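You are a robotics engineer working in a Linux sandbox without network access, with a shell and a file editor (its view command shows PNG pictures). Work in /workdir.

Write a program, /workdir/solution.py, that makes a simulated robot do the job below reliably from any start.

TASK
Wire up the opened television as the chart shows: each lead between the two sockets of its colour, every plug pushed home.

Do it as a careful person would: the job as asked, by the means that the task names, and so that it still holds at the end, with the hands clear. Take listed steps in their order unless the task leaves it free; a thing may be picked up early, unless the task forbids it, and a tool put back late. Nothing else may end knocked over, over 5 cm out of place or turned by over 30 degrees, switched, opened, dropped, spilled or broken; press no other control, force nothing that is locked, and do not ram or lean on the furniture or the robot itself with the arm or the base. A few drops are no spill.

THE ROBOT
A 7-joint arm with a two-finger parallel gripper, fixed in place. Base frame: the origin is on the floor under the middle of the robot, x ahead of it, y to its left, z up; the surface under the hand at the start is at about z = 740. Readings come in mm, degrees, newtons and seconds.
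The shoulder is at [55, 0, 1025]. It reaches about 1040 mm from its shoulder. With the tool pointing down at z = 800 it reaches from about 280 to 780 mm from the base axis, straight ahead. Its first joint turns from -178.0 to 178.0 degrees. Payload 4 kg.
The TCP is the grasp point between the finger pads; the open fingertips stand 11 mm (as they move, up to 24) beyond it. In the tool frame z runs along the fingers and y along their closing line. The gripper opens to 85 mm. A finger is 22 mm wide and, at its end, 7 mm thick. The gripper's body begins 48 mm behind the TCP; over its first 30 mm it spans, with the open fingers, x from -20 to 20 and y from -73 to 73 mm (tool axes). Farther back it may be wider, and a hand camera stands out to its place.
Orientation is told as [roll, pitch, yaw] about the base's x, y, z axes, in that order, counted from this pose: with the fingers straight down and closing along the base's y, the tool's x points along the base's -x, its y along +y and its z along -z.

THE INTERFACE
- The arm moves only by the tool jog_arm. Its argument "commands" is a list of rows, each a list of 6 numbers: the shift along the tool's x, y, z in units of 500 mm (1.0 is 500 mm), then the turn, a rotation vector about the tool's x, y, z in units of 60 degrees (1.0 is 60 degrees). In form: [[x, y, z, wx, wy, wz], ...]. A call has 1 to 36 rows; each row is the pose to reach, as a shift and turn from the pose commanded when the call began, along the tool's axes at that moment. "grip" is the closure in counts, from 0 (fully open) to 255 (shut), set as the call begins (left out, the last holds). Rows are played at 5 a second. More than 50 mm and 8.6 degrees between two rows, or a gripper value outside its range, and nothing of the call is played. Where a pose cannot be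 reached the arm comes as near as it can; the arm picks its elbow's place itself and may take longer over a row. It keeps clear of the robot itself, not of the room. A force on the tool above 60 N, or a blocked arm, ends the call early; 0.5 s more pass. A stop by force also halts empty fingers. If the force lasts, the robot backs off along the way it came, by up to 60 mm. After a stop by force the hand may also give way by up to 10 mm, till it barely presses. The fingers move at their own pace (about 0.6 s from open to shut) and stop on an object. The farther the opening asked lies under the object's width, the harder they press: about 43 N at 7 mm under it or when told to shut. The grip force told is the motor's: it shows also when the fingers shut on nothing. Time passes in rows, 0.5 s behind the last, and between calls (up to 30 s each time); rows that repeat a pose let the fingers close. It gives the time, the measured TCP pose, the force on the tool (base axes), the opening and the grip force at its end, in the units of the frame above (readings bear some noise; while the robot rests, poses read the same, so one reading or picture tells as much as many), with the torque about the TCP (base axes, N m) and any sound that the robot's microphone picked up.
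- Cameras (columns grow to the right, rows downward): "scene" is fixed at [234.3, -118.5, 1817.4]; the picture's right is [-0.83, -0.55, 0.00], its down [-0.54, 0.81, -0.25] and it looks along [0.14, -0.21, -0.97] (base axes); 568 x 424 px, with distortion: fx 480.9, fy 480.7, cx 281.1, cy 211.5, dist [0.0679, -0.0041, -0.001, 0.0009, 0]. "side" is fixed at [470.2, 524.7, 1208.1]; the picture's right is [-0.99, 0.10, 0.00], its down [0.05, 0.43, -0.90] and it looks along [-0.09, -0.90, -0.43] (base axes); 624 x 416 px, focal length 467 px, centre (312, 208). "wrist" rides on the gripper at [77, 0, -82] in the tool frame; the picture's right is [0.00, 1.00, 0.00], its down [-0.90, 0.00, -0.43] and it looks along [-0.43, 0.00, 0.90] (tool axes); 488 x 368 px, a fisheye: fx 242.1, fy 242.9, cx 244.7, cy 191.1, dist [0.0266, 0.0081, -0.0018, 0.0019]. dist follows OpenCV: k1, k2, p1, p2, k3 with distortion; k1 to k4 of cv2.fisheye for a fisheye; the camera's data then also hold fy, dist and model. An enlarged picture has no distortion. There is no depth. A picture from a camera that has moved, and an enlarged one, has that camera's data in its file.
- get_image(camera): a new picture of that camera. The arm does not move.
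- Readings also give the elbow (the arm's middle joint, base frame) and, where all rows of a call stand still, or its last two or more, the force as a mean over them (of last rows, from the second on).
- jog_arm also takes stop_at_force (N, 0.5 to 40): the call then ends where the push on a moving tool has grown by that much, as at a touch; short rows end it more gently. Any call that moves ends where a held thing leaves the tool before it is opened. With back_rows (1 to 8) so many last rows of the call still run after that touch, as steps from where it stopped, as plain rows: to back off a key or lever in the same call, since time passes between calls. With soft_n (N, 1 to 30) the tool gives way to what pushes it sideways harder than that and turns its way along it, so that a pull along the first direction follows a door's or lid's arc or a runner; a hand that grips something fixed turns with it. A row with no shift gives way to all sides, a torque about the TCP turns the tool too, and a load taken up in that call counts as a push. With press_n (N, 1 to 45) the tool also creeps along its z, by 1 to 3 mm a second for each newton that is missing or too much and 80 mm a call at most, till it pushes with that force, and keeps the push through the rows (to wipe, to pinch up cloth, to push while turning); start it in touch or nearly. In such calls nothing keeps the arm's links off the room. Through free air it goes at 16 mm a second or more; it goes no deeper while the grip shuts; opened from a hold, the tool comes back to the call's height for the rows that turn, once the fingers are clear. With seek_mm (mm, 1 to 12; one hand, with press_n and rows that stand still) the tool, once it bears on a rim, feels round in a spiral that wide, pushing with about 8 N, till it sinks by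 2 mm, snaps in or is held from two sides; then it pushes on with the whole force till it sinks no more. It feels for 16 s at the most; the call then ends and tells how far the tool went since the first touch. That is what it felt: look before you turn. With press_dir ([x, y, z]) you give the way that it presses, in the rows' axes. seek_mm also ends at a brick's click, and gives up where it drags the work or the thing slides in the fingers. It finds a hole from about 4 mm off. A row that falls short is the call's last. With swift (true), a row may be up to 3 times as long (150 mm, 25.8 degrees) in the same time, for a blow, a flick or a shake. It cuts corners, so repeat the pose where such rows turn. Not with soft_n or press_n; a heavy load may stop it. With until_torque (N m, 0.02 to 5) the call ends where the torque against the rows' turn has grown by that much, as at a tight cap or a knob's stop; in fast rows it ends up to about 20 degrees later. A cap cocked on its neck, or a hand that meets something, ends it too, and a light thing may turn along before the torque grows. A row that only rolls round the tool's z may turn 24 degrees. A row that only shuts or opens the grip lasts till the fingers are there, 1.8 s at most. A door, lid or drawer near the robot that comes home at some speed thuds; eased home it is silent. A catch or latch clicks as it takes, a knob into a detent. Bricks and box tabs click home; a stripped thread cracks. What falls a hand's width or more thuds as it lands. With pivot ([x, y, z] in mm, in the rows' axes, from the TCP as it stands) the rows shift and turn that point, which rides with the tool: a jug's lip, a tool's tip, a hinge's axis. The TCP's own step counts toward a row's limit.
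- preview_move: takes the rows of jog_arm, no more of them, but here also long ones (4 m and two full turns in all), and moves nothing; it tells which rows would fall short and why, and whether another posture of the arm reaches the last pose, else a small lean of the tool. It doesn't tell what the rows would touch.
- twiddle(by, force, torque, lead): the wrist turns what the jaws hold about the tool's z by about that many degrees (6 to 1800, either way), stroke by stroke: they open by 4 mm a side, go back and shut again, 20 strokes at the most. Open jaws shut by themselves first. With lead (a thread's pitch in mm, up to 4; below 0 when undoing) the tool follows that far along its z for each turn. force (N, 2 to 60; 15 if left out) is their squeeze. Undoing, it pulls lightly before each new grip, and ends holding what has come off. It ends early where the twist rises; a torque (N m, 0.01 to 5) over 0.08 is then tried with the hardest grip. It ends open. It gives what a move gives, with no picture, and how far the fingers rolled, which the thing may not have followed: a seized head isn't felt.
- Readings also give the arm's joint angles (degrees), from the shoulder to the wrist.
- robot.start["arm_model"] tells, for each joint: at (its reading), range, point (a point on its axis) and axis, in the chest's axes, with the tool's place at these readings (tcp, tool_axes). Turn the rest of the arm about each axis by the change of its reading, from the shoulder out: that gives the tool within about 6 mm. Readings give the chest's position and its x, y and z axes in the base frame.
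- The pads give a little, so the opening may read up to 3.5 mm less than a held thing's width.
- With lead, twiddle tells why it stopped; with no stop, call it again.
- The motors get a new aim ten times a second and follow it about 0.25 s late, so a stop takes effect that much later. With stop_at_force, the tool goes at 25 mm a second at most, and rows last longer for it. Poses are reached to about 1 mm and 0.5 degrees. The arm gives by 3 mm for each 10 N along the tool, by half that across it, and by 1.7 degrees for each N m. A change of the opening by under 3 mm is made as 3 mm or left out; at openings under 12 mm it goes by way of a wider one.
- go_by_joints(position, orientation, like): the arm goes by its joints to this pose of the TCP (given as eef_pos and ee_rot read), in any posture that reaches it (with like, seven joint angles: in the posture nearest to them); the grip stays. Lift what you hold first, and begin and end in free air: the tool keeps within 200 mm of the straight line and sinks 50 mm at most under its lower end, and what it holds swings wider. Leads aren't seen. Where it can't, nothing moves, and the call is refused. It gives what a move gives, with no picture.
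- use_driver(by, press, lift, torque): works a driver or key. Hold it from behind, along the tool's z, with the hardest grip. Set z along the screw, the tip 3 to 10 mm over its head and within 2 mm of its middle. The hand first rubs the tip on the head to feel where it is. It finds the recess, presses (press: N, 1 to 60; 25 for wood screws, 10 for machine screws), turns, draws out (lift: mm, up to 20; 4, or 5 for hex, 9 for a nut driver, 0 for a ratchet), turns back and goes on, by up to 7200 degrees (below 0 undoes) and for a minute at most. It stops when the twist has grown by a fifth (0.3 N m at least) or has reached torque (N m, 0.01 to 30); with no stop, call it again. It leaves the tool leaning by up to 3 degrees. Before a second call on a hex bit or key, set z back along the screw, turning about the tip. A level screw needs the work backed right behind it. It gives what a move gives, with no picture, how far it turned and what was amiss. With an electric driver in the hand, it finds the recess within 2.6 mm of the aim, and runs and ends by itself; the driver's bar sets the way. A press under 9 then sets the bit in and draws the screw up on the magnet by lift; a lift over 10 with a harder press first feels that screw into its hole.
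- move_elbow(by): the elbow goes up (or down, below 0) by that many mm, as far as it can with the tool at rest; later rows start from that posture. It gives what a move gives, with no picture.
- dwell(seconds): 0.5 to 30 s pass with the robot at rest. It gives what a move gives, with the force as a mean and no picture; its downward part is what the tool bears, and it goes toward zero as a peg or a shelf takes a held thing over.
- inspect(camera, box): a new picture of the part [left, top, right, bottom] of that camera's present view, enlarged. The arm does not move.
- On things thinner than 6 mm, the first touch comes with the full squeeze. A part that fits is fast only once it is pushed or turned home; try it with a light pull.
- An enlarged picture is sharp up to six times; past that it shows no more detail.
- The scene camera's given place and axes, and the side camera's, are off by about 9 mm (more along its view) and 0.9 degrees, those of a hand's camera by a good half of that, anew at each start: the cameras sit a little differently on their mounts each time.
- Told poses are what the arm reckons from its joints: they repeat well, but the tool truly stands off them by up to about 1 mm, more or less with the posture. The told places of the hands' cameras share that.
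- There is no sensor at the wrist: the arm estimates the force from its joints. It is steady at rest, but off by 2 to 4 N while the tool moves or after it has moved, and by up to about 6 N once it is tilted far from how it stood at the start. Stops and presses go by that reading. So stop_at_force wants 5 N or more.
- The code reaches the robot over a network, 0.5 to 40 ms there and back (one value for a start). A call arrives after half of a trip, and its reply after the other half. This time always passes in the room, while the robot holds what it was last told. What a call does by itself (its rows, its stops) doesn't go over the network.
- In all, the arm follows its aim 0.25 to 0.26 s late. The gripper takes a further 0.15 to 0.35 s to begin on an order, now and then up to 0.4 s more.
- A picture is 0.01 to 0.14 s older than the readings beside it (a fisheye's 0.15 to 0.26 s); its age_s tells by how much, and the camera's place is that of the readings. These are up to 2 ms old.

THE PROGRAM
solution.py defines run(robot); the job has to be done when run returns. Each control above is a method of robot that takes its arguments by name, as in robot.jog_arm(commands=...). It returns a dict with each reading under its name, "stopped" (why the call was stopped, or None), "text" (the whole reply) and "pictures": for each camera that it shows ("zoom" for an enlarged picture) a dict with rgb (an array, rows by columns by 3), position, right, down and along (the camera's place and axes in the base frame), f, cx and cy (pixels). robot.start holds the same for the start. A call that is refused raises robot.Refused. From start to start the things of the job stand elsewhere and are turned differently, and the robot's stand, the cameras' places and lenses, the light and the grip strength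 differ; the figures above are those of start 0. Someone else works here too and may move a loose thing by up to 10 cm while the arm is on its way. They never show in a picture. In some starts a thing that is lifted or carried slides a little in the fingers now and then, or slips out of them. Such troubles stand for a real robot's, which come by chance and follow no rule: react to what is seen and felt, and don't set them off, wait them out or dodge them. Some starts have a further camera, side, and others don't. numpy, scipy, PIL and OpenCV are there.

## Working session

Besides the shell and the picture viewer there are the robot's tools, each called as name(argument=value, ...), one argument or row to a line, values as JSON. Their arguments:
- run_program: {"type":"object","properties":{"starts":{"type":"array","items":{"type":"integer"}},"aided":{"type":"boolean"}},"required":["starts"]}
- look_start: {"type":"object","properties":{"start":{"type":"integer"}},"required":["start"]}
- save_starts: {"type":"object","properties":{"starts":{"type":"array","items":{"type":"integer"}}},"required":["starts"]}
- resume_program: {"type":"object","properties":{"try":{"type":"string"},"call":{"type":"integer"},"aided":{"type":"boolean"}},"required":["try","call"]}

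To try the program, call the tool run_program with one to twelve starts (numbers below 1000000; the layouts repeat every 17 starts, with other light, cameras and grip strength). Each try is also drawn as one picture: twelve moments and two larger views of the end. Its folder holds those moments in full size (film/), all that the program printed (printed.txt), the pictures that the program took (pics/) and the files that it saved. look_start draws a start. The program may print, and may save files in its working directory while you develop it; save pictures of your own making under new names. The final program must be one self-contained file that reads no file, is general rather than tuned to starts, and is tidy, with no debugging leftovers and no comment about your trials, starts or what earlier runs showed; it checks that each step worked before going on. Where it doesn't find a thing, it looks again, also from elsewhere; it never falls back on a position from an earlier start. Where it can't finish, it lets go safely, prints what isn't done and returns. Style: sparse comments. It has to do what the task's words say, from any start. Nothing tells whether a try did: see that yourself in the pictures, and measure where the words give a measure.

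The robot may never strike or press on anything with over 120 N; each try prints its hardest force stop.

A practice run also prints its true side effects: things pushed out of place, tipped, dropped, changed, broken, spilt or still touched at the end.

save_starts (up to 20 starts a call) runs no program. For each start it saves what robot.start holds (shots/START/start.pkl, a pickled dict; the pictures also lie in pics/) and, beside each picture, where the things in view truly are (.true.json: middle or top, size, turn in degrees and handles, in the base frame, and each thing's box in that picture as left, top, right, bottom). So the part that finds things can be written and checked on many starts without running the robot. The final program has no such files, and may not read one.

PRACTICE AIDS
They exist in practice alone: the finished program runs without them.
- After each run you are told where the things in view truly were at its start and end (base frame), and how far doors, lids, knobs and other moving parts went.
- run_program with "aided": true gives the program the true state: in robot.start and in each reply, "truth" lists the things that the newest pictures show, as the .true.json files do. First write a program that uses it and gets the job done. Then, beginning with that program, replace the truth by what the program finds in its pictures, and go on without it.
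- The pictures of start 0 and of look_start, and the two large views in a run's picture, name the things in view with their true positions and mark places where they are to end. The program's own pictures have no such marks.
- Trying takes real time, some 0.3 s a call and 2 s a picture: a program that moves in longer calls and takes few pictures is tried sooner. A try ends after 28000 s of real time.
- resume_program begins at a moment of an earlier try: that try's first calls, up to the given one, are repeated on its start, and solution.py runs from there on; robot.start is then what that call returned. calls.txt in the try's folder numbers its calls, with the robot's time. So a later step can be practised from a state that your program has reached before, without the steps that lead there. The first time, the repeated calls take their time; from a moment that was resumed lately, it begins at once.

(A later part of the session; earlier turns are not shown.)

View /workdir/v/m.png

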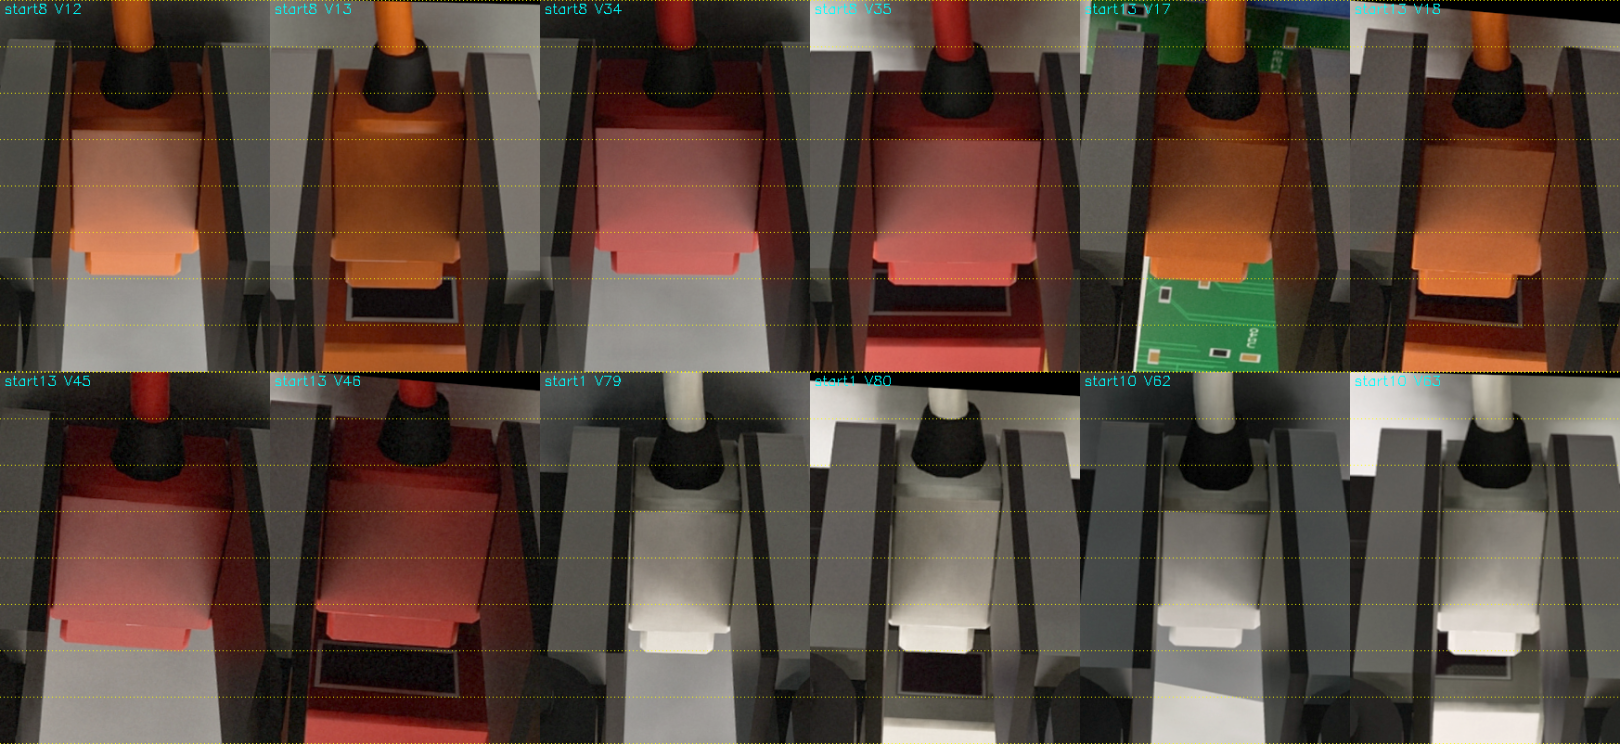

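```bash
cd /workdir && ls && wc -l src/*.py && cat build.sh && cat src/a_model.py src/b_tv.py
```

```text
Z.npy
base.py
build.sh
calib0.py
dev1.py
dev2.py
dev3.py
dev_log.py
h3.npy
lib.py
mont.py
pics
presses.py
runs
shots
show.py
solution.py
src
start0
summ.py
t1.py
t10.py
t2.py
t3.py
t4.py
t5.py
t6.py
t7.py
t8.py
t9.py
v
  173 src/a_model.py
   62 src/b_tv.py
  195 src/c_fit.py
  107 src/d_leads.py
  174 src/e_arm.py
   34 src/f_setup.py
   83 src/g_plan.py
  191 src/h_job.py
 1019 total
#!/bin/bash
# usage: build.sh [dev files...]
cd /workdir
if [ -n "$1" ]; then cat src/[a-y]_*.py "$@" > solution.py; else cat src/[a-z]_*.py > solution.py; fi
python3 -c "import ast;ast.parse(open('solution.py').read())"
"""Wires up the opened television: each lead between the two sockets of its colour."""
import collections
import itertools

import cv2
import numpy as np
from scipy.optimize import least_squares
from scipy.spatial.transform import Rotation

# Television frame: x towards the chart, y to the left, z up from the boards' faces (mm).
ROWS = {1: ('blue', 'orange', 'red', 'yellow', 'purple', 'green', 'white'),
        -1: ('orange', 'red', 'blue', 'yellow', 'white', 'purple', 'green')}
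PITCH, FACE = 38.0, 95.0
SOCKET_DEPTH, SOCKET_TOP, SOCKET_WALL, MOUTH_Z = 14.0, 16.5, 3.5, 7.4
PLATE, TABLE = -6.0, -37.0
BOARDS = (('blue', -130, 92, -205, -95), ('amber', -18, 92, 95, 205), ('amber', 96, 130, -205, -95),
          ('green', 96, 130, 95, 205), ('green', -57, -21, 95, 205), ('grey', -130, 130, -90, 90))
# The mat, the casing, its clamps and the tall parts: x from, x to, y from, y to, top.
PARTS = ((-154, 154, -229, 229, -29), (-140, 140, -215, 215, -6), (-140, 140, 90, 215, 1), (-140, 140, -215, -90, 1),
         (-168, -130, -155, 155, 4), (130, 168, -155, 155, 4),
         (64, 76, -140, -128, 19), (17, 53, -184, -148, 14), (-46, -14, -198, -186, 19),
         (-100, -76, -197, -166, 10), (34, 64, 145, 181, 21), (74, 86, 169, 199, 19),
         (8, 20, 133, 145, 19), (8, 20, 186, 198, 19), (-116, -62, 136, 201, 16))

# Plug frame: x along the nose, z up, origin halfway between the back and the tip.
WIDTH = dict(red=20.0, blue=20.0, orange=16.0, yellow=16.0, purple=16.0, green=13.0, white=13.0)
BACK, SHOULDER, TIP, HALF_HEIGHT = -13.5, 6.5, 13.5, 6.5
NOSE_INSET, NOSE_HALF_HEIGHT, BEVEL, NOSE_BEVEL = 2.0, 3.0, 1.0, 0.75
RELIEF = (4.0, 2.9, 6.0)
MOUTH = (1.65, 3.1)
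CORD, SPAN = 2.0, 221.0

# Hand frame: at the TCP, z up the fingers, x away from the camera; a held plug has the same axes.
FINGERTIP, FINGER_HALF_WIDTH, FINGER_THICKNESS = 24.0, 11.0, 7.0
CAMERA = np.array([-77.0, 0.0, 82.0])
DEPTH, STANDOFF, CARRY = 19.0, 13.0, 245.0

# Hue, the deviations at which it counts fully and not at all, and the saturation it needs.
HUES = dict(red=(1, 9, 15, 0.48), orange=(22, 9, 13, 0.55), yellow=(50, 9, 14, 0.55), green=(128, 25, 40, 0.35),
            blue=(221, 14, 24, 0.42), purple=(278, 18, 30, 0.32), amber=(38, 8, 14, 0.38))

FLIP = np.diag([-1.0, 1.0, -1.0])
UP = np.array([0.0, 0.0, 1.0])


def turn(yaw, pitch=0.0, roll=0.0):
    return Rotation.from_euler('xyz', [roll, pitch, yaw], degrees=True).as_matrix()


def wrap(angle):
    return (angle + 180.0) % 360.0 - 180.0


def unit(v):
    return v / (np.linalg.norm(v, axis=-1, keepdims=True) + 1e-12)


def ramp(x, zero, one):
    return np.clip((x - zero) / (one - zero), 0, 1)


class Pose:
    def __init__(self, p, R=None):
        self.p = np.array(p, float)
        self.R = np.eye(3) if R is None else np.array(R, float)

    def __mul__(self, other):
        return Pose(self.out(other.p), self.R @ other.R)

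    def inverse(self):
        return Pose(-self.R.T @ self.p, self.R.T)

    def out(self, x):
        return np.asarray(x, float) @ self.R.T + self.p

    def into(self, x):
        return (np.asarray(x, float) - self.p) @ self.R

    def shift(self, x=0.0, y=0.0, z=0.0):
        return Pose(self.out([x, y, z]), self.R)

    def lift(self, z):
        return Pose(self.p + z * UP, self.R)

    def nudge(self, d):
        return self * Pose(d[:3], Rotation.from_rotvec(d[3:6], degrees=True).as_matrix())

    def angles(self):
        """Yaw, pitch (nose down) and roll."""
        return Rotation.from_matrix(self.R).as_euler('xyz', degrees=True)[::-1]


class View:
    """A picture with its camera; `fix` corrects the camera's told place."""

    def __init__(self, picture, fix=np.zeros(6), hand=None, gap=85.0):
        self.rgb = np.ascontiguousarray(picture['rgb'], np.uint8)
        u, _, v = np.linalg.svd(np.array([picture['right'], picture['down'], picture['along']], float).T)
        self.told = Pose(picture['position'], u @ v)
        self.cam = self.told.nudge(fix)
        self.f = np.array([picture['f'], picture.get('fy', picture['f'])], float)
        self.c = np.array([picture['cx'], picture['cy']], float)
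        self.model, self.dist = picture.get('model'), picture.get('dist')
        self.hand, self.gap, self.cache = hand, gap, {}

    def project(self, X):
        x = self.cam.into(X)
        q = x[..., :2] / np.maximum(x[..., 2:], 1.0)
        if self.dist is not None:
            k, r2 = self.dist, np.minimum((q * q).sum(-1, keepdims=True), 1e4)
            if self.model == 'fisheye':
                t = np.arctan(np.sqrt(r2))
                q = q * t * np.polyval([k[3], k[2], k[1], k[0], 1], t * t) / np.sqrt(r2 + 1e-12)
            else:
                q = q * np.polyval([k[4], k[1], k[0], 1], np.minimum(r2, 1.0))
        return q * self.f + self.c

    def rays(self, uv):
        q = (np.asarray(uv, float) - self.c) / self.f
        return unit(np.concatenate([q, np.ones_like(q[..., :1])], -1) @ self.cam.R.T)

    def ground(self, uv, z):
        d = self.rays(uv)
        return self.cam.p + d * (z - self.cam.p[2]) / d[..., 2:]

    def scale(self, X):
        return self.f[0] / max(self.cam.into(X)[2], 1.0)

    def inside(self, uv, margin=0):
        h, w = self.rgb.shape[:2]
        return (uv >= margin).all(-1) & (uv[..., 0] <= w - 1 - margin) & (uv[..., 1] <= h - 1 - margin)

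    def hidden(self, X):
        """Which points the fingers may hide."""
        if self.hand is None:
            return np.zeros(X.shape[:-1], bool)
        eye, X = self.hand.into(self.cam.p), self.hand.into(X)
        tip, inner = np.interp(self.gap, (15, 35, 52, 85), (FINGERTIP, 23, 21, 12)), self.gap / 2 + 0.8
        eye = np.where(X[..., 1:2] < 0, eye * [1, -1, 1], eye)
        X = np.concatenate([X[..., :1], np.abs(X[..., 1:2]), X[..., 2:]], -1)
        return (blocked(eye, X, (-12, inner, -tip - 1), (12, inner + 9, 40 - tip))
                | blocked(eye, X, (-16, inner + 3, 17 - tip), (16, inner + 45, 90 - tip)))

    def share(self, colour):
        """How much each pixel looks like that colour, from 0 to 1."""
        if colour not in self.cache:
            self.cache[colour] = colour_share(self.rgb, colour)
        return self.cache[colour]


def sample(image, uv, border=cv2.BORDER_CONSTANT):
    return cv2.remap(image, uv.astype(np.float32), None, cv2.INTER_LINEAR, borderMode=border)


def grid(frame, half_x, half_y, step, z=0.0):
    xs, ys = np.arange(-half_x, half_x + 1e-6, step), np.arange(-half_y, half_y + 1e-6, step)
    return frame.out(np.stack(np.broadcast_arrays(xs[:, None], ys[None, :], z), -1))


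def colour_share(rgb, colour):
    hue, sat, value = cv2.split(cv2.cvtColor(cv2.GaussianBlur(rgb.astype(np.float32), (0, 0), 0.7) / 255,
                                             cv2.COLOR_RGB2HSV))
    if colour == 'grey':
        return ramp(sat, 0.25, 0.15) * ramp(value, 0.2, 0.3)
    if colour == 'black':
        return ramp(value, 0.24, 0.14)
    if colour == 'white':
        level = min(np.median(np.r_[value[sat < 0.25], 0.4]), 0.42)
        return ramp(sat, 0.32, 0.2) * ramp(value / level, 1.2, 1.55)
    centre, full, none, least = HUES[colour]
    return ramp(np.abs(wrap(hue - centre)), none, full) * ramp(sat / least, 0.8, 1.2) * ramp(value, 0.07, 0.14)


def match_television(view, frame, reach, step, yaws):
    """Slides and turns the boards' colour pattern over the view; gives the score and the pose."""
    uv = view.project(grid(frame, reach + 260, reach + 260, step))
    maps = {c: sample(view.share(c), uv) for c in ('blue', 'amber', 'green', 'grey')}
    best = (-1.0, frame)
    for yaw in yaws:
        cells = grid(Pose(np.zeros(3), turn(-yaw)), 260, 260, step)
        shapes = {c: np.zeros(cells.shape[:2], np.float32) for c in maps}
        for c, x0, x1, y0, y1 in BOARDS:
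            shapes[c] += (ramp(np.minimum(cells[..., 0] - x0, x1 - cells[..., 0]), -step / 2, step / 2)
                          * ramp(np.minimum(cells[..., 1] - y0, y1 - cells[..., 1]), -step / 2, step / 2))
        score = np.prod([np.maximum(cv2.matchTemplate(maps[c], shapes[c] / shapes[c].sum(), cv2.TM_CCORR), 0) + 0.02
                         for c in maps], 0) ** 0.25
        i, j = np.unravel_index(score.argmax(), score.shape)
        if score[i, j] > best[0]:
            best = (score[i, j], frame * Pose([i * step - reach, j * step - reach, 0], turn(yaw)))
    return best


def calibrate(pictures, tv):
    """Finds the hand camera's mounting error and the boards' height from print seen in several pictures."""
    sift, step, spots = cv2.SIFT_create(contrastThreshold=0.02), 0.5, []
    for picture in pictures:
        view = View(picture)
        uv = view.project(grid(tv, 150, 230, step)).astype(np.float32)
        flat = cv2.cvtColor(sample(view.rgb, uv), cv2.COLOR_RGB2GRAY)
        keys, codes = sift.detectAndCompute(flat, view.inside(uv, 6).astype(np.uint8))
        if len(keys) > 10:
            at = np.array([k.pt for k in keys], np.float32)
            spots.append((picture, at * step, sample(uv, at[None])[0], codes))
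    pairs = []
    for i, a in enumerate(spots):
        for j, b in enumerate(spots[:i]):
            good = np.array([(m.queryIdx, m.trainIdx) for m, n in cv2.BFMatcher().knnMatch(a[3], b[3], k=2)
                             if m.distance < 0.75 * n.distance
                             and np.linalg.norm(a[1][m.queryIdx] - b[1][m.trainIdx]) < 40])
            if len(good) > 8:
                good = good[::1 + len(good) // 120]
                pairs.append((i, j, a[2][good[:, 0]], b[2][good[:, 1]]))
    if len(pairs) < 5:
        return None

    def misfit(x):
        views = [View(s[0], x[:6]) for s in spots]
        gaps = [(views[i].ground(a, x[6]) - views[j].ground(b, x[6]))[:, :2].ravel() for i, j, a, b in pairs]
        return np.concatenate(gaps + [x[:3] / 20, x[3:6] / 2])

    x = np.r_[np.zeros(6), tv.p[2]]
    for loss, scale in (('soft_l1', 1.0), ('cauchy', 0.4)):
        fit = least_squares(misfit, x, loss=loss, f_scale=scale)
        x = fit.x
    return (x[:6], x[6]) if np.median(np.abs(fit.fun)) < 0.8 else None


def socket_pose(side, colour):
    """Pose of a plug that is home, in the television's frame."""
    return Pose([(3 - ROWS[side].index(colour)) * PITCH, side * (FACE - SHOULDER), MOUTH_Z], turn(90 * side))


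SOCKETS = [(side, colour) for side in ROWS for colour in ROWS[side]]
```

```bash
cd /workdir && cat src/c_fit.py src/d_leads.py
```

```text
def blocked(eye, X, low, high):
    """Which points a box hides from the eye."""
    with np.errstate(divide='ignore', invalid='ignore'):
        a, b = (np.asarray(low) - X) / (eye - X), (np.asarray(high) - X) / (eye - X)
    enter, leave = np.minimum(a, b).max(-1), np.maximum(a, b).min(-1)
    return (enter < leave) & (leave > 0) & (enter < 1)


OUTLINE, CREASE, DARK = 0, 1, 2


def box_edges(eye, low, high, bevel, count):
    """Rows of (point, direction along the edge, direction across it, kind) on a bevelled box's visible edges."""
    low, high, rows = np.add(low, bevel), np.subtract(high, bevel), []
    axes = np.eye(3)
    for k in range(3):
        i, j = (k + 1) % 3, (k + 2) % 3
        for si in (-1, 1):
            for sj in (-1, 1):
                X = np.empty((count[k], 3))
                X[:, k] = low[k] + (high[k] - low[k]) * (np.arange(count[k]) + 0.5) / count[k]
                X[:, i], X[:, j] = (high if si > 0 else low)[i], (high if sj > 0 else low)[j]
                sight = unit(eye - X[count[k] // 2])
                facing = si * sight[i], sj * sight[j]
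                if max(facing) <= 0 or 0 < min(facing) < 0.08:
                    continue
                brims = np.array([si * axes[i], sj * axes[j]])
                across = unit(sight[i] * axes[j] - sight[j] * axes[i])
                across = across * np.sign(across @ brims.sum(0))
                crease = min(facing) > 0
                rows.append(np.c_[X + bevel * (brims.mean(0) if crease else brims[(brims @ across).argmax()]),
                                  np.tile(np.r_[axes[k], across, CREASE if crease else OUTLINE], (count[k], 1))])
    return np.vstack(rows)


def relief_edges(eye):
    """The black cone where the cord leaves a plug."""
    sight = unit(eye - [BACK, 0, 0])
    across, rows = unit(np.cross([1.0, 0, 0], sight)), []
    for side in (-1, 1):
        base, end = np.array([BACK, 0, 0]) + side * RELIEF[0] * across, \
            np.array([BACK - RELIEF[2], 0, 0]) + side * RELIEF[1] * across
        rows += [np.r_[base + t * (end - base), unit(end - base), side * across, DARK] for t in (0.3, 0.55, 0.8)]
    if sight[0] < -0.15:
        near = unit(sight * [0, 1, 1])
        for a in np.radians(np.linspace(-50, 50, 7)):
            radial = np.cos(a) * near + np.sin(a) * across
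            rows.append(np.r_[[BACK, 0, 0] + RELIEF[0] * radial, np.cross([1.0, 0, 0], radial), radial, DARK])
    return np.array(rows)


def plug_edges(eye, colour, seated=False):
    half = WIDTH[colour] / 2
    body = np.array([[BACK, -half, -HALF_HEIGHT], [SHOULDER, half, HALF_HEIGHT]])
    nose = np.array([[SHOULDER, NOSE_INSET - half, -NOSE_HALF_HEIGHT], [TIP, half - NOSE_INSET, NOSE_HALF_HEIGHT]])
    cord = np.array([[BACK - 12, -RELIEF[0], -RELIEF[0]], [BACK - 0.1, RELIEF[0], RELIEF[0]]])
    E = box_edges(eye, *body, BEVEL, (14, 12, 8))
    behind = E[:, :3] - 30 * unit(eye - E[:, :3])
    E = E[~blocked(eye, behind, *cord)]
    behind = E[:, :3] - 30 * unit(eye - E[:, :3])
    E[blocked(eye, behind, *nose), 9] = CREASE
    parts = [E[~blocked(eye, E[:, :3], *nose)], relief_edges(eye)]
    if not seated:
        E = box_edges(eye, *nose, NOSE_BEVEL, (5, 9, 4))
        E = E[E[:, 0] > SHOULDER + 0.5]
        parts.append(E[~blocked(eye, E[:, :3] - 30 * unit(eye - E[:, :3]), *(body + [[0.3], [-0.3]]))])
    return np.vstack([parts[0]] + [E[~blocked(eye, E[:, :3], *(body + [[0.3], [-0.3]]))] for E in parts[1:]])


def mouth_edges(colour):
    """The dark opening of a socket, in the frame of its plug."""
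    half, rows = WIDTH[colour] / 2 - MOUTH[0], []
    for s in (-1, 1):
        rows += [[SHOULDER, y, s * MOUTH[1], 0, 1, 0, 0, 0, s, DARK] for y in np.linspace(-half, half, 10)[1:-1]]
        rows += [[SHOULDER, s * half, z, 0, 0, 1, 0, s, 0, DARK] for z in np.linspace(-MOUTH[1], MOUTH[1], 6)[1:-1]]
    return np.array(rows, float)


def moved(pose, E):
    return np.c_[pose.out(E[:, :3]), E[:, 3:6] @ pose.R.T, E[:, 6:9] @ pose.R.T, E[:, 9]]


def edge_offsets(view, E, colour, reach):
    """Searches across each edge point; gives the normals, the offsets (px) and the edges' strengths."""
    if 'tones' not in view.cache:
        smooth = cv2.GaussianBlur(view.rgb.astype(np.float32), (0, 0), 0.8)
        view.cache['tones'] = np.log(smooth + 14)
    uv = view.project(E[:, :3])
    along = unit(view.project(E[:, :3] + 0.1 * E[:, 3:6]) - uv)
    normal = along[:, ::-1] * [1, -1]
    normal *= np.where(((view.project(E[:, :3] + 0.1 * E[:, 6:9]) - uv) * normal).sum(1) < 0, -1, 1)[:, None]
    reach = max(2, int(round(reach * view.scale(E[0, :3]))))
    steps = np.arange(-reach - 2, reach + 3)
    line = uv[:, None] + steps[None, :, None] * normal[:, None]
    tones = sum(sample(view.cache['tones'], line + t * along[:, None], cv2.BORDER_REPLICATE) for t in (-1.2, 1.2)) / 2
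    slope = (tones[:, 2:] - tones[:, :-2]) / 2
    strength = np.linalg.norm(slope, axis=-1)
    kind = E[:, 9:]
    darkness = ramp(sample(view.cache['tones'], line - 2 * normal[:, None]).max(-1)[:, 1:-1], 4.9, 4.2)
    strength = np.where(kind == DARK, np.maximum(slope.max(-1), 0) * 1.7 * darkness, strength)
    if colour:
        within = sample(view.share(colour), line - 2.5 * normal[:, None])[:, 1:-1]
        beyond = sample(view.share(colour), line + 2.5 * normal[:, None])[:, 1:-1]
        strength = strength * np.where(kind == OUTLINE, (0.15 + 0.85 * within) * (1 - 0.4 * beyond),
                                       np.where(kind == CREASE, 0.15 + 0.85 * np.minimum(within, beyond), 1))
    peak = (strength[:, 1:-1] >= strength[:, 2:]) & (strength[:, 1:-1] >= strength[:, :-2])
    k = (peak * np.sqrt(strength[:, 1:-1]) * np.exp(-0.6 * (steps[2:-2] / reach) ** 2)).argmax(1) + 1
    a, b, c = (strength[np.arange(len(k)), k + d] for d in (-1, 0, 1))
    offset = steps[k + 1] + np.clip((a - c) / (2 * (a - 2 * b + c) - 1e-9), -0.5, 0.5)
    return normal, offset, b * peak.any(1) * view.inside(uv, 3)


def settle(views, pose, edges, colour, reaches, slack):
    """Moves a model until its edges lie on those in the views; gives the pose and the share that do."""
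    prior, hold, agreement = pose, np.diag(1 / np.square(slack)), 0.0
    for reach in reaches:
        J, misses, weights, kinds = [], [], [], []
        for view in views:
            E = edges(view, pose)
            E = E[view.inside(view.project(pose.out(E[:, :3])), 3)]
            if not len(E):
                continue
            normal, offset, strength = edge_offsets(view, moved(pose, E), colour, reach)
            X = pose.out(E[:, :3])
            uv, scale = view.project(X), view.scale(X[0])
            pull = np.stack([((view.project(X + 0.01 * axis) - uv) * normal).sum(1) for axis in pose.R.T], 1)
            pull /= 0.01 * scale
            J.append(np.c_[pull, np.radians(np.cross(E[:, :3], pull))])
            misses.append(offset / scale)
            weights.append(ramp(strength, 0.008, 0.06))
            kinds.append(np.where(E[:, 9] == CREASE, 0.4, 1.0))
        if not J:
            return pose, 0.0
        J, misses, weights, kinds = np.vstack(J), *map(np.concatenate, (misses, weights, kinds))
        drift = prior.inverse() * pose
        drift = np.r_[drift.p @ drift.R, Rotation.from_matrix(drift.R).as_rotvec(degrees=True)]
        step = np.zeros(6)
        for width in (0.8, 0.5, 0.3, 0.3):
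            w = 4 * kinds * weights / (1 + ((misses - J @ step) / max(width * reach, 0.2)) ** 2) ** 2
            step = np.linalg.solve(J.T * w @ J + hold, J.T * w @ misses - hold @ drift)
        pose = pose.nudge(step)
        agreement = (kinds * weights * np.exp(-((misses - J @ step) / 0.45) ** 2)).sum() / max(kinds.sum(), 20)
    return pose, agreement


def fit_mouths(views, tv):
    E = np.vstack([moved(socket_pose(*s), mouth_edges(s[1])) for s in SOCKETS])

    def edges(view, pose):
        sight = unit(pose.into(view.cam.p) - E[:, :3])
        seen = E[sight[:, 1] * np.sign(E[:, 1]) < -0.3]
        return seen[~view.hidden(pose.out(seen[:, :3]))]

    return settle(views, tv, edges, None, (3, 3, 2, 1.5, 1, 0.7), (5, 5, 1, 0.05, 0.05, 2))


def fit_plug(views, pose, colour, reaches=(3, 2.5, 1.8, 1.2, 0.8, 0.6), slack=(8, 8, 8, 25, 25, 25), seated=False):
    def edges(view, at):
        E = plug_edges(at.into(view.cam.p), colour, seated)
        return E[~view.hidden(at.out(E[:, :3]))]

    return settle(views, pose, edges, colour, reaches, slack)


def socket_edges(eye, colour):
    """A socket's upper edges and its mouth, in the frame of its plug."""
    half = WIDTH[colour] / 2 + SOCKET_WALL
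    E = box_edges(eye, (SHOULDER, -half, -MOUTH_Z), (SHOULDER + SOCKET_DEPTH, half, SOCKET_TOP - MOUTH_Z), BEVEL, (8, 12, 6))
    return np.vstack([E[E[:, 2] > 2 - MOUTH_Z]] + [mouth_edges(colour)] * int(unit(eye)[0] < -0.3))


def fit_socket(views, pose, colour, plug, slack=(0.6, 2, 0.6, 0.05, 0.05, 0.05)):
    """Measures a socket behind the plug that stands before it."""
    nose, body = (np.array([s.min(0) - 0.8, s.max(0) + 0.8]) for s in plug_solids(colour)[:2])

    def edges(view, at):
        E = socket_edges(at.into(view.cam.p), colour)
        X = at.out(E[:, :3])
        covered = [blocked(plug.into(view.cam.p), plug.into(X), *box) for box in (nose, body)]
        return E[~(view.hidden(X) | covered[0] | covered[1])]

    return settle(views, pose, edges, colour, (2.5, 1.8, 1.2, 0.8, 0.6), slack)


def fit_held(view, hold, colour, slack, seated=False):
    """Measures a plug between the fingers, which leave it free only to shift along the pads and to pitch."""
    def edges(_, at):
        E = plug_edges(at.into(view.cam.p), colour, seated)
        return E[np.abs(E[:, 1]) < WIDTH[colour] / 2 - BEVEL - 0.2]

    plug, agreement = settle([view], view.hand * hold, edges, colour, (2, 1.5, 1, 0.7, 0.6),
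                             (slack, 0.5, slack, 0.3, 4 * slack, 0.5))
    return view.hand.inverse() * plug, agreement


def corners(low, high):
    return np.array([[x, y, z] for x in (low[0], high[0]) for y in (low[1], high[1]) for z in (low[2], high[2])])


def plug_solids(colour):
    """Corner points of the nose, the body, the black cone and the first bit of cord."""
    half, turns = WIDTH[colour] / 2, np.radians(np.arange(0, 360, 45))
    hoop = np.c_[0 * turns, np.cos(turns), np.sin(turns)]
    end = BACK - RELIEF[2]
    return (corners((SHOULDER, NOSE_INSET - half, -NOSE_HALF_HEIGHT), (TIP, half - NOSE_INSET, NOSE_HALF_HEIGHT)),
            corners((BACK, -half, -HALF_HEIGHT), (SHOULDER, half, HALF_HEIGHT)),
            np.vstack([hoop * RELIEF[0] + [BACK, 0, 0], hoop * RELIEF[1] + [end, 0, 0]]),
            np.vstack([hoop * CORD + [end, 0, 0], hoop * CORD + [end - 9, 0, 0]]))


def stencils(solids, R, size):
    """Filters for the colour and for the black of a plug that is turned by R and seen along z."""
    labels = np.zeros((2 * size + 1, 2 * size + 1), np.uint8)
    for k in (range(4) if R[2, 0] > 0 else (3, 2, 1, 0)):
        points = np.round(((solids[k] @ R.T)[:, 1::-1] + size) * 16).astype(np.int32)
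        cv2.fillConvexPoly(labels, cv2.convexHull(points), k + 1, shift=4)
    labels = cv2.erode(labels, np.ones((1, 1), np.uint8))
    rim = (cv2.dilate(((labels > 0) & (labels < 4)).astype(np.uint8), np.ones((7, 7), np.uint8)) > 0) & (labels == 0)
    nose, body, cone, cord = (labels == k for k in (1, 2, 3, 4))
    solid = body + 2.0 * nose + 1.5 * cord
    colour = solid / solid.sum() - (rim + 2.0 * cone) / (rim + 2.0 * cone).sum()
    black = 0.3 * (cone / max(cone.sum(), 15) - body / body.sum())
    return colour.astype(np.float32), black.astype(np.float32)


def search_plug(views, colour, points, rotations, keep=1):
    """Tries a plug at all these points, turned in all these ways; gives the best (score, pose) pairs."""
    centre, size, solids = points.mean(0), 30, plug_solids(colour)
    reach = int(np.linalg.norm(points - centre, axis=1).max() * 1.2) + 2
    scores = np.zeros((len(rotations), len(points)), np.float32)
    for view in views:
        sight = unit(centre - view.cam.p)
        right = unit(np.cross(view.cam.R[:, 1], sight))
        facing = Pose(centre, np.c_[right, np.cross(sight, right), sight])
        uv = view.project(grid(facing, reach + size, reach + size, 1.0))
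        patches = [sample(view.share(c), uv) for c in (colour, 'black')]
        q, distance = facing.into(points), np.linalg.norm(centre - view.cam.p)
        at = (q[:, 1::-1] * distance / (distance + q[:, 2:]) + reach)[None]
        for k, R in enumerate(rotations):
            found = sum(cv2.matchTemplate(patch, stencil, cv2.TM_CCORR)
                        for patch, stencil in zip(patches, stencils(solids, facing.R.T @ R, size)))
            scores[k] += sample(found, at)[0] / len(views)
    best = []
    for k in np.argsort(-scores.max(1)):
        pose = Pose(points[scores[k].argmax()], rotations[k])
        if len(best) < keep and all(apart(pose, other) > 4 for _, other in best):
            best.append((float(scores[k].max()), pose))
    return best


def apart(a, b):
    """How far a plug's corners move between two poses."""
    box = corners((BACK, -8, -HALF_HEIGHT), (TIP, 8, HALF_HEIGHT))
    return np.linalg.norm(a.out(box) - b.out(box), axis=1).max()


def lattice(frame, half_x, half_y, heights, step=1.0):
    return np.vstack([grid(frame, half_x, half_y, step, z).reshape(-1, 3) for z in heights])


def spot_plugs(view, colour, frame, half, allowed):
    """Plugs of a colour that lie about level at the height of the frame, the clearest first."""
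    cells = grid(frame, *half, 1.5)
    disc = cv2.getStructuringElement(cv2.MORPH_ELLIPSE, (7, 7)).astype(np.float32)
    share = sample(view.share(colour), view.project(cells))
    fill = cv2.filter2D(share, -1, disc / disc.sum())
    fill = (fill > 0.75) * (cv2.GaussianBlur(share, (0, 0), 4) - cv2.GaussianBlur(share, (0, 0), 14)) * allowed(cells)
    found = []
    for _ in range(6):
        i, j = np.unravel_index(fill.argmax(), fill.shape)
        if fill[i, j] < 0.2:
            break
        cv2.circle(fill, (int(j), int(i)), 10, 0, -1)
        points = lattice(Pose(cells[i, j]), 8, 8, [0])
        score, pose = search_plug([view], colour, points, [turn(yaw) for yaw in range(0, 360, 8)])[0]
        if score > 0.55 and all(np.linalg.norm(pose.p - other.p) > 12 for _, other in found):
            found.append((score, pose))
    return sorted(found, key=lambda f: -f[0])


def trace_cord(view, colour, a, b, z):
    """Points along the cord between two plugs, as a smooth curve that keeps to its colour."""
    ends = [plug.out([BACK - RELIEF[2] - 2, 0, 0]) for plug in (a, b)]
    t = np.linspace(0, 1, 90)[:, None]
    curve = ((1 - t) ** 2 * ((1 + 2 * t) * ends[0] - 120 * t * a.R[:, 0])
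             + t ** 2 * ((3 - 2 * t) * ends[1] - 120 * (1 - t) * b.R[:, 0]))
    curve[:, 2] = z + (curve[:, 2] - z) * np.abs(2 * t[:, 0] - 1) ** 4
    across, offsets = unit(np.cross(np.gradient(curve, axis=0), UP)), np.arange(-50, 50.1, 0.5)
    cells = curve[:, None] + offsets[None, :, None] * across[:, None]
    gain = cv2.GaussianBlur(sample(view.share(colour), view.project(cells)), (9, 1), 2.0)
    bend = 0.12 * (offsets[:, None] - offsets[None, :]) ** 2
    total, back = -0.05 * offsets ** 2, []
    for row in gain:
        options = total[None, :] - bend
        back.append(options.argmax(1))
        total = options.max(1) + row
    path = [(total - 0.05 * offsets ** 2).argmax()]
    for step in back[:0:-1]:
        path.append(step[path[-1]])
    return cells[np.arange(len(cells)), path[::-1]]
```

```bash
cd /workdir && cat src/e_arm.py src/f_setup.py src/g_plan.py
```

```text
class Trouble(Exception):
    pass


class Arm:
    """Moves the hand without winding up the wrist, and takes pictures with it."""

    def __init__(self, robot):
        self.robot, self.fix = robot, np.zeros(6)
        self.read(robot.start)
        self.lens = robot.start['pictures']['wrist']
        self.mount = self.pose.inverse() * View(self.lens).told
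        model = robot.start['arm_model']
        point = np.array(model['point']) + robot.start['chest position']
        self.shoulder = np.r_[point[0, :2], point[1, 2]]
        upper = np.linalg.norm(np.cross(point[3] - point[1], model['axis'][1]))
        lower = np.linalg.norm(np.cross(point[5] - point[3], model['axis'][3]))
        folded = np.radians(np.abs(model['range'][3]).max())
        self.span = np.hypot(upper + lower * np.cos(folded), lower * np.sin(folded)) + 3, upper + lower - 8
        self.wrist = np.linalg.norm(np.subtract(model['point'][5], model['tcp']))

    def read(self, reply):
        roll, pitch, yaw = reply['ee_rot']
        self.pose = Pose(reply['eef_pos'], turn(yaw, pitch, roll))
        self.gap, self.force = reply['finger_gap'], np.array(reply['force'], float)
        self.joints, self.stopped = np.array(reply['joint angles']), reply['stopped']
        return reply

    def bearing(self, p):
        return np.degrees(np.arctan2(*(p - self.shoulder)[1::-1]))

    def twist(self, pose):
        """About what the last joint reads at this pose."""
        return wrap(pose.angles()[0] - self.bearing(pose.out([0, 0, self.wrist])) - 180)

    def excess(self, pose, margin=0.0):
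        """How far the wrist would be beyond the arm's stretch; below 0, inside its fold."""
        distance = np.linalg.norm(pose.out([0, 0, self.wrist]) - self.shoulder)
        return distance - np.clip(distance, self.span[0] + margin, self.span[1] - margin)

    def leaned(self, pose):
        """The pose, with the hand leaning as far as its place requires."""
        axis = turn(self.bearing(pose.p)) @ [0, -0.5 * np.sign(self.excess(pose)), 0]
        for _ in range(80):
            if not self.excess(pose):
                break
            pose = Pose(pose.p, Rotation.from_rotvec(axis, degrees=True).as_matrix() @ pose.R)
        return pose

    def drawn_in(self, pose):
        """The pose, shifted into the arm's reach."""
        step = turn(self.bearing(pose.p)) @ [-4 * np.sign(self.excess(pose, 10)), 0, 0]
        for _ in range(120):
            if not self.excess(pose, 10):
                break
            pose = Pose(pose.p + step, pose.R)
        return pose

    def path(self, a, b, speed):
        """Poses from a to b, one for each row; long ways go round the robot's column."""
        ends = []
        for pose in (a, b):
            out, (yaw, pitch, roll) = pose.p - self.shoulder, pose.angles()
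            twist = wrap(yaw - self.bearing(pose.p) - 180)
            ends.append([self.bearing(pose.p), np.hypot(*out[:2]), pose.p[2], twist, pitch, roll])
        ends = np.array(ends)
        angle = np.degrees(Rotation.from_matrix(a.R.T @ b.R).magnitude())
        if angle < 20:
            ends[1, 3] = ends[0, 3] + wrap(ends[1, 3] - ends[0, 3])
        elif abs(ends[0, 3] - self.joints[6]) > 270 and a is self.pose:
            ends[0, 3] += 360 * np.sign(self.joints[6])
        change = ends[1] - ends[0]
        straight = np.linalg.norm(b.p - a.p) < 160
        length = np.linalg.norm(b.p - a.p) if straight else np.linalg.norm(
            [np.radians(change[0]) * ends[:, 1].max(), change[1], change[2]])
        swing = np.linalg.norm([change[0] + change[3], change[4], change[5]])
        count = max(1, int(np.ceil(max(length / speed, swing / min(7.5, 2 + speed / 5)))))
        poses = []
        for t in np.arange(1, count + 1) / count:
            bearing, radius, z, twist, pitch, roll = ends[0] + t * change
            p = np.r_[self.shoulder[:2], z] + turn(bearing) @ [radius, 0, 0]
            poses.append(Pose(a.p + t * (b.p - a.p) if straight else p, turn(bearing + twist + 180, pitch, roll)))
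        return poses

    def play(self, poses, **options):
        """Runs through the poses in as few calls as possible; True if nothing stopped the hand."""
        poses = list(poses)
        while poses:
            rows, last = [], self.pose
            while poses and len(rows) < 36:
                pose, gap = poses[0], last.inverse() * poses[0]
                excess = max(np.linalg.norm(gap.p) / 49, np.degrees(Rotation.from_matrix(gap.R).magnitude()) / 8.4)
                if excess > 1:
                    pose = last.nudge(np.r_[gap.p, Rotation.from_matrix(gap.R).as_rotvec(degrees=True)] / np.ceil(excess))
                step = self.pose.inverse() * pose
                swing = Rotation.from_matrix(step.R).as_rotvec(degrees=True)
                if np.linalg.norm(swing) > 170:
                    break
                rows.append([float(v) for v in np.r_[FLIP @ step.p / 500, FLIP @ swing / 60]])
                last = pose
                if excess <= 1:
                    poses.pop(0)
            self.read(self.robot.jog_arm(commands=rows, **options))
            options.pop('grip', None)
            if self.stopped or not self.near(last, 8, 5):
                return False
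        return True

    def near(self, pose, mm, degrees):
        gap = self.pose.inverse() * pose
        return np.linalg.norm(gap.p) < mm and np.degrees(Rotation.from_matrix(gap.R).magnitude()) < degrees

    def move(self, *goals, speed=45, rest=0, opening=None, **options):
        poses, last = [], self.pose
        for goal in goals:
            poses += [self.leaned(p) for p in self.path(last, goal, speed)]
            last = goal
        if opening is not None:
            options['grip'] = self.counts(opening)
        return self.play(poses + poses[-1:] * rest, **options)

    def travel(self, goal, height, speed=45, **options):
        """Up to at least that height, across and down."""
        goals = [goal]
        if np.linalg.norm((goal.p - self.pose.p)[:2]) > 120 or not self.near(Pose(self.pose.p, goal.R), 1, 25):
            goals = [p.lift(height - p.p[2]) for p in (self.pose, goal) if p.p[2] < height - 5] + goals
        if not self.move(*goals, speed=speed, **options):
            self.move(self.pose.lift(max(height - self.pose.p[2], 20)))
            self.unwind(goal.lift(max(height - goal.p[2], 0)))
            if not self.move(goal, speed=speed, **options):
                raise Trouble('the hand cannot get to %s' % np.round(goal.p))

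    def unwind(self, goal):
        """Goes to a pose in free air with the elbow up."""
        goal = self.leaned(goal)
        like = [self.bearing(goal.p), 25, 0, 95, 0, 60, float(np.clip(self.twist(goal), -170, 170))]
        try:
            self.read(self.robot.go_by_joints(position=goal.p.tolist(), orientation=goal.angles()[::-1].tolist(),
                                              like=[float(v) for v in like]))
        except self.robot.Refused:
            pass

    def hold_still(self, rows, **options):
        return self.read(self.robot.jog_arm(commands=[[0.0] * 6] * rows, **options))

    @staticmethod
    def counts(opening):
        return int(np.clip(round(3 * (85.2 - opening)), 0, 255))

    def grip(self, opening):
        self.hold_still(1, grip=self.counts(opening))

    def look(self, point, radius):
        """An enlarged picture of what lies within that radius of a point."""
        lens = View(self.lens)
        lens.cam = (self.pose * self.mount).nudge(self.fix)
        sight = np.asarray(point, float) - lens.cam.p
        rim = [point + s * radius * unit(axis - sight * (axis @ sight) / (sight @ sight))
               for axis in lens.cam.R.T[:2] for s in (-1, 1)]
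        uv, size = lens.project(np.array(rim)), np.array(lens.rgb.shape[1::-1])
        low = np.clip(uv.min(0), 0, size - 30)
        high = np.clip(uv.max(0), low + 30, size)
        reply = self.robot.inspect(camera='wrist', box=[int(v) for v in np.r_[low, high]])
        self.picture = reply['pictures']['zoom']
        return View(self.picture, self.fix, self.pose, self.gap)


def vantage(point, yaw, distance, slant, pitch=0.0, aside=0.0):
    """A pose of the hand whose camera sees the point from that distance, `slant` degrees off the vertical."""
    R = turn(yaw, pitch)
    sight = turn(yaw, 90 - slant) @ [1, 0, 0]
    return Pose(point - distance * sight - R @ (CAMERA - [0, aside, 0]), R)


def find_television(arm):
    """Finds the television, and on it the hand camera's mounting error."""
    score, tv = match_television(View(arm.robot.start['pictures']['scene']), Pose([300, 0, 777]), 800, 10,
                                 np.arange(-180, 180, 6))
    arm.move(arm.pose.lift(max(1, 1080 - arm.pose.p[2])))
    places = [tv] + [Pose(turn(bearing) @ [480, 0, 0] + 777 * UP, turn(bearing)) for bearing in (0, -45, -90, 45, 90)]
    for place in places:
        arm.unwind(arm.drawn_in(Pose(place.out([-20, 0, 290]), place.R @ turn(180))))
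        arm.hold_still(1)
        score, tv = match_television(arm.look(place.p, 300), place, 250, 8, np.arange(-180, 180, 5))
        if score > 0.45:
            break
    else:
        raise Trouble('the television was not found')
    for _ in range(3):
        yaw, pictures = tv.angles()[0], []
        for y, bearing, distance, slant, pitch, radius in (
                (0, 180, 370, 10, 0, 230), (150, 180, 270, 20, 0, 120), (-150, 180, 270, 20, 0, 120),
                (-130, 270, 270, 20, 20, 140), (-115, 270, 240, 50, -18, 135), (-150, 180, 270, 5, 15, 120),
                (130, 90, 270, 20, 20, 140), (115, 90, 240, 50, -18, 135)):
            point = tv.out([0, y, 0])
            arm.travel(arm.drawn_in(vantage(point, yaw + bearing, distance, slant, pitch)), tv.p[2] + 120, rest=2)
            pictures.append((arm.look(point, radius), arm.picture)[1])
        found = calibrate(pictures, tv)
        if found is not None:
            arm.fix, tv.p[2] = found
            views = [View(picture, arm.fix) for picture in pictures]
            tv = match_television(views[0], tv, 30, 3, np.arange(-6, 6.1, 1))[1]
            tv, agreement = fit_mouths(views, tv)
            if agreement > 0.3:
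                return tv
    raise Trouble('the sockets were not found')


class Lead:
    """A loose lead as one picture shows it."""

    def __init__(self, view, colour, found, level):
        self.colour, self.plugs, self.cord, self.covered = colour, [found[0][1]], np.zeros((0, 3)), 0.0
        best = found[0][0] + 0.3
        for (score_a, a), (score_b, b) in itertools.combinations(found[:4], 2):
            if 45 < np.linalg.norm(a.p - b.p) < SPAN + 20:
                cord = trace_cord(view, colour, a, b, level)
                score = min(score_a, score_b) + sample(view.share(colour), view.project(cord)[None]).mean()
                if score > best:
                    best, self.plugs, self.cord = score, [a, b], cord
        self.clarity = best
        if len(self.cord):
            line = np.vstack([self.cord, (self.cord[1:] + self.cord[:-1]) / 2]
                             + [plug.out(np.linspace([BACK + 2, 0, 5], [TIP - 3, 0, 5], 20)) for plug in self.plugs])
            shares = {c: sample(view.share(c), view.project(line)[None])[0] for c in WIDTH}
            own = shares.pop(colour)
            self.covered = min(ramp(np.max(list(shares.values()), 0) - own, 0.2, 0.7).sum() / 3, 1.0)

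    def bumps(self):
        """Rows of x, y, radius and top that cover the lead."""
        rows = [np.c_[self.cord[:, :2], np.full(len(self.cord), CORD + 1.5), self.cord[:, 2] + CORD]]
        for plug in self.plugs:
            half = WIDTH[self.colour] / 2 - 2
            X = grid(plug.shift(x=-2), 14, half, half / 2).reshape(-1, 3)
            rows.append(np.c_[X[:, :2], np.full(len(X), 4.0), X[:, 2] + HALF_HEIGHT])
        return np.vstack(rows)


def hand_points(opening):
    """Points on the underside of the fingers and of their links."""
    profile = [(-1, 0), (2, 0), (5, 0), (8, 0), (11, 4), (13, 8), (26, 38), (37, 40), (50, 62), (60, 85)]
    return np.array([[x, side * (opening / 2 + out), up - FINGERTIP] for out, up in profile for side in (-1, 1)
                     for x in np.linspace(-FINGER_HALF_WIDTH, FINGER_HALF_WIDTH, 7)])


def intrusion(tv, X, bumps, home, gap=1.2):
    """How far these points must rise to be clear of the table, the television and the leads."""
    q, boxes = tv.into(X), list(PARTS)
    for side, colour in SOCKETS:
        x, half = socket_pose(side, colour).p[0], WIDTH[colour] / 2 + SOCKET_WALL
        front = FACE - (SHOULDER - BACK if (side, colour) in home else 0)
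        boxes.append((x - half, x + half, *sorted((side * front, side * (FACE + SOCKET_DEPTH))), SOCKET_TOP))
    x0, x1, y0, y1, top = np.array(boxes, float).T[:, :, None]
    over = (q[:, 0] > x0 - 1) & (q[:, 0] < x1 + 1) & (q[:, 1] > y0 - 1) & (q[:, 1] < y1 + 1)
    depth = (np.where(over, top, TABLE) - q[:, 2]).max()
    bumps = bumps[np.linalg.norm(bumps[:, :2] - X[:, :2].mean(0), axis=1) < 60]
    over = np.linalg.norm(bumps[:, None, :2] - X[:, :2], axis=-1) < bumps[:, 2:3]
    return max(0.0, depth + gap, np.where(over, bumps[:, 3:] - X[:, 2], 0).max(initial=0))


Grasp = collections.namedtuple('Grasp', 'cost hand opening firm')


def plan_grasp(arm, tv, colour, plug, bumps, home):
    """The cheapest way to take a plug by its sides; `firm` if that grip will do for plugging it in."""
    yaw, pitch, roll = plug.angles()
    options = []
    for tilt, room, ahead in itertools.product((0, -8, 8, -16, 16, -24, 24), (12, 8, 5), (7.5, 6, 9.5)):
        R = arm.leaned(Pose(plug.p, turn(yaw, np.clip(pitch, -20, 30), tilt)).shift(-ahead, 0, DEPTH)).R
        hand, opening = Pose(plug.p, R).shift(-ahead, 0, DEPTH), WIDTH[colour] + room
        points = np.vstack([hand_points(opening), hand_points(opening - room / 2 - 1)[:14]])
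        rise = intrusion(tv, hand.out(points), bumps, home)
        hand = hand.shift(z=rise / R[2, 2])
        skew = abs((hand.inverse() * plug).angles()[2])
        firm = rise < 4.2 and abs(hand.angles()[2]) < 12
        x, y, _ = tv.into(hand.p)
        cost = (rise + 3 * max(rise - 7, 0) + 0.1 * skew + 0.1 * abs(tilt) + 0.012 * (12 - room) ** 2 + 0.03 * (12 - room)
                + 0.3 * abs(ahead - 7.5) + 6 * (not firm) + 4 * abs(arm.excess(hand, -4))
                + 0.15 * np.degrees(np.arccos(min(R[2, 2], 1.0))) + 20 * (x > 130 and abs(y) < 310)
                + 2 * ramp(abs(arm.twist(hand)), 100, 160) + 50 * (abs(arm.twist(hand)) > 168))
        options.append(Grasp(cost, hand, opening, firm))
    return min(options, key=lambda option: option.cost)


def arc():
    """Where a held plug is, (towards the other plug, up), while the other one keeps its place on the ground."""
    angles = np.radians(np.linspace(0, 62, 9))
    radius = SPAN + TIP - 24 * (angles / angles[-1]) ** 2
    return np.c_[SPAN + TIP - radius * np.cos(angles), radius * np.sin(angles)]
```

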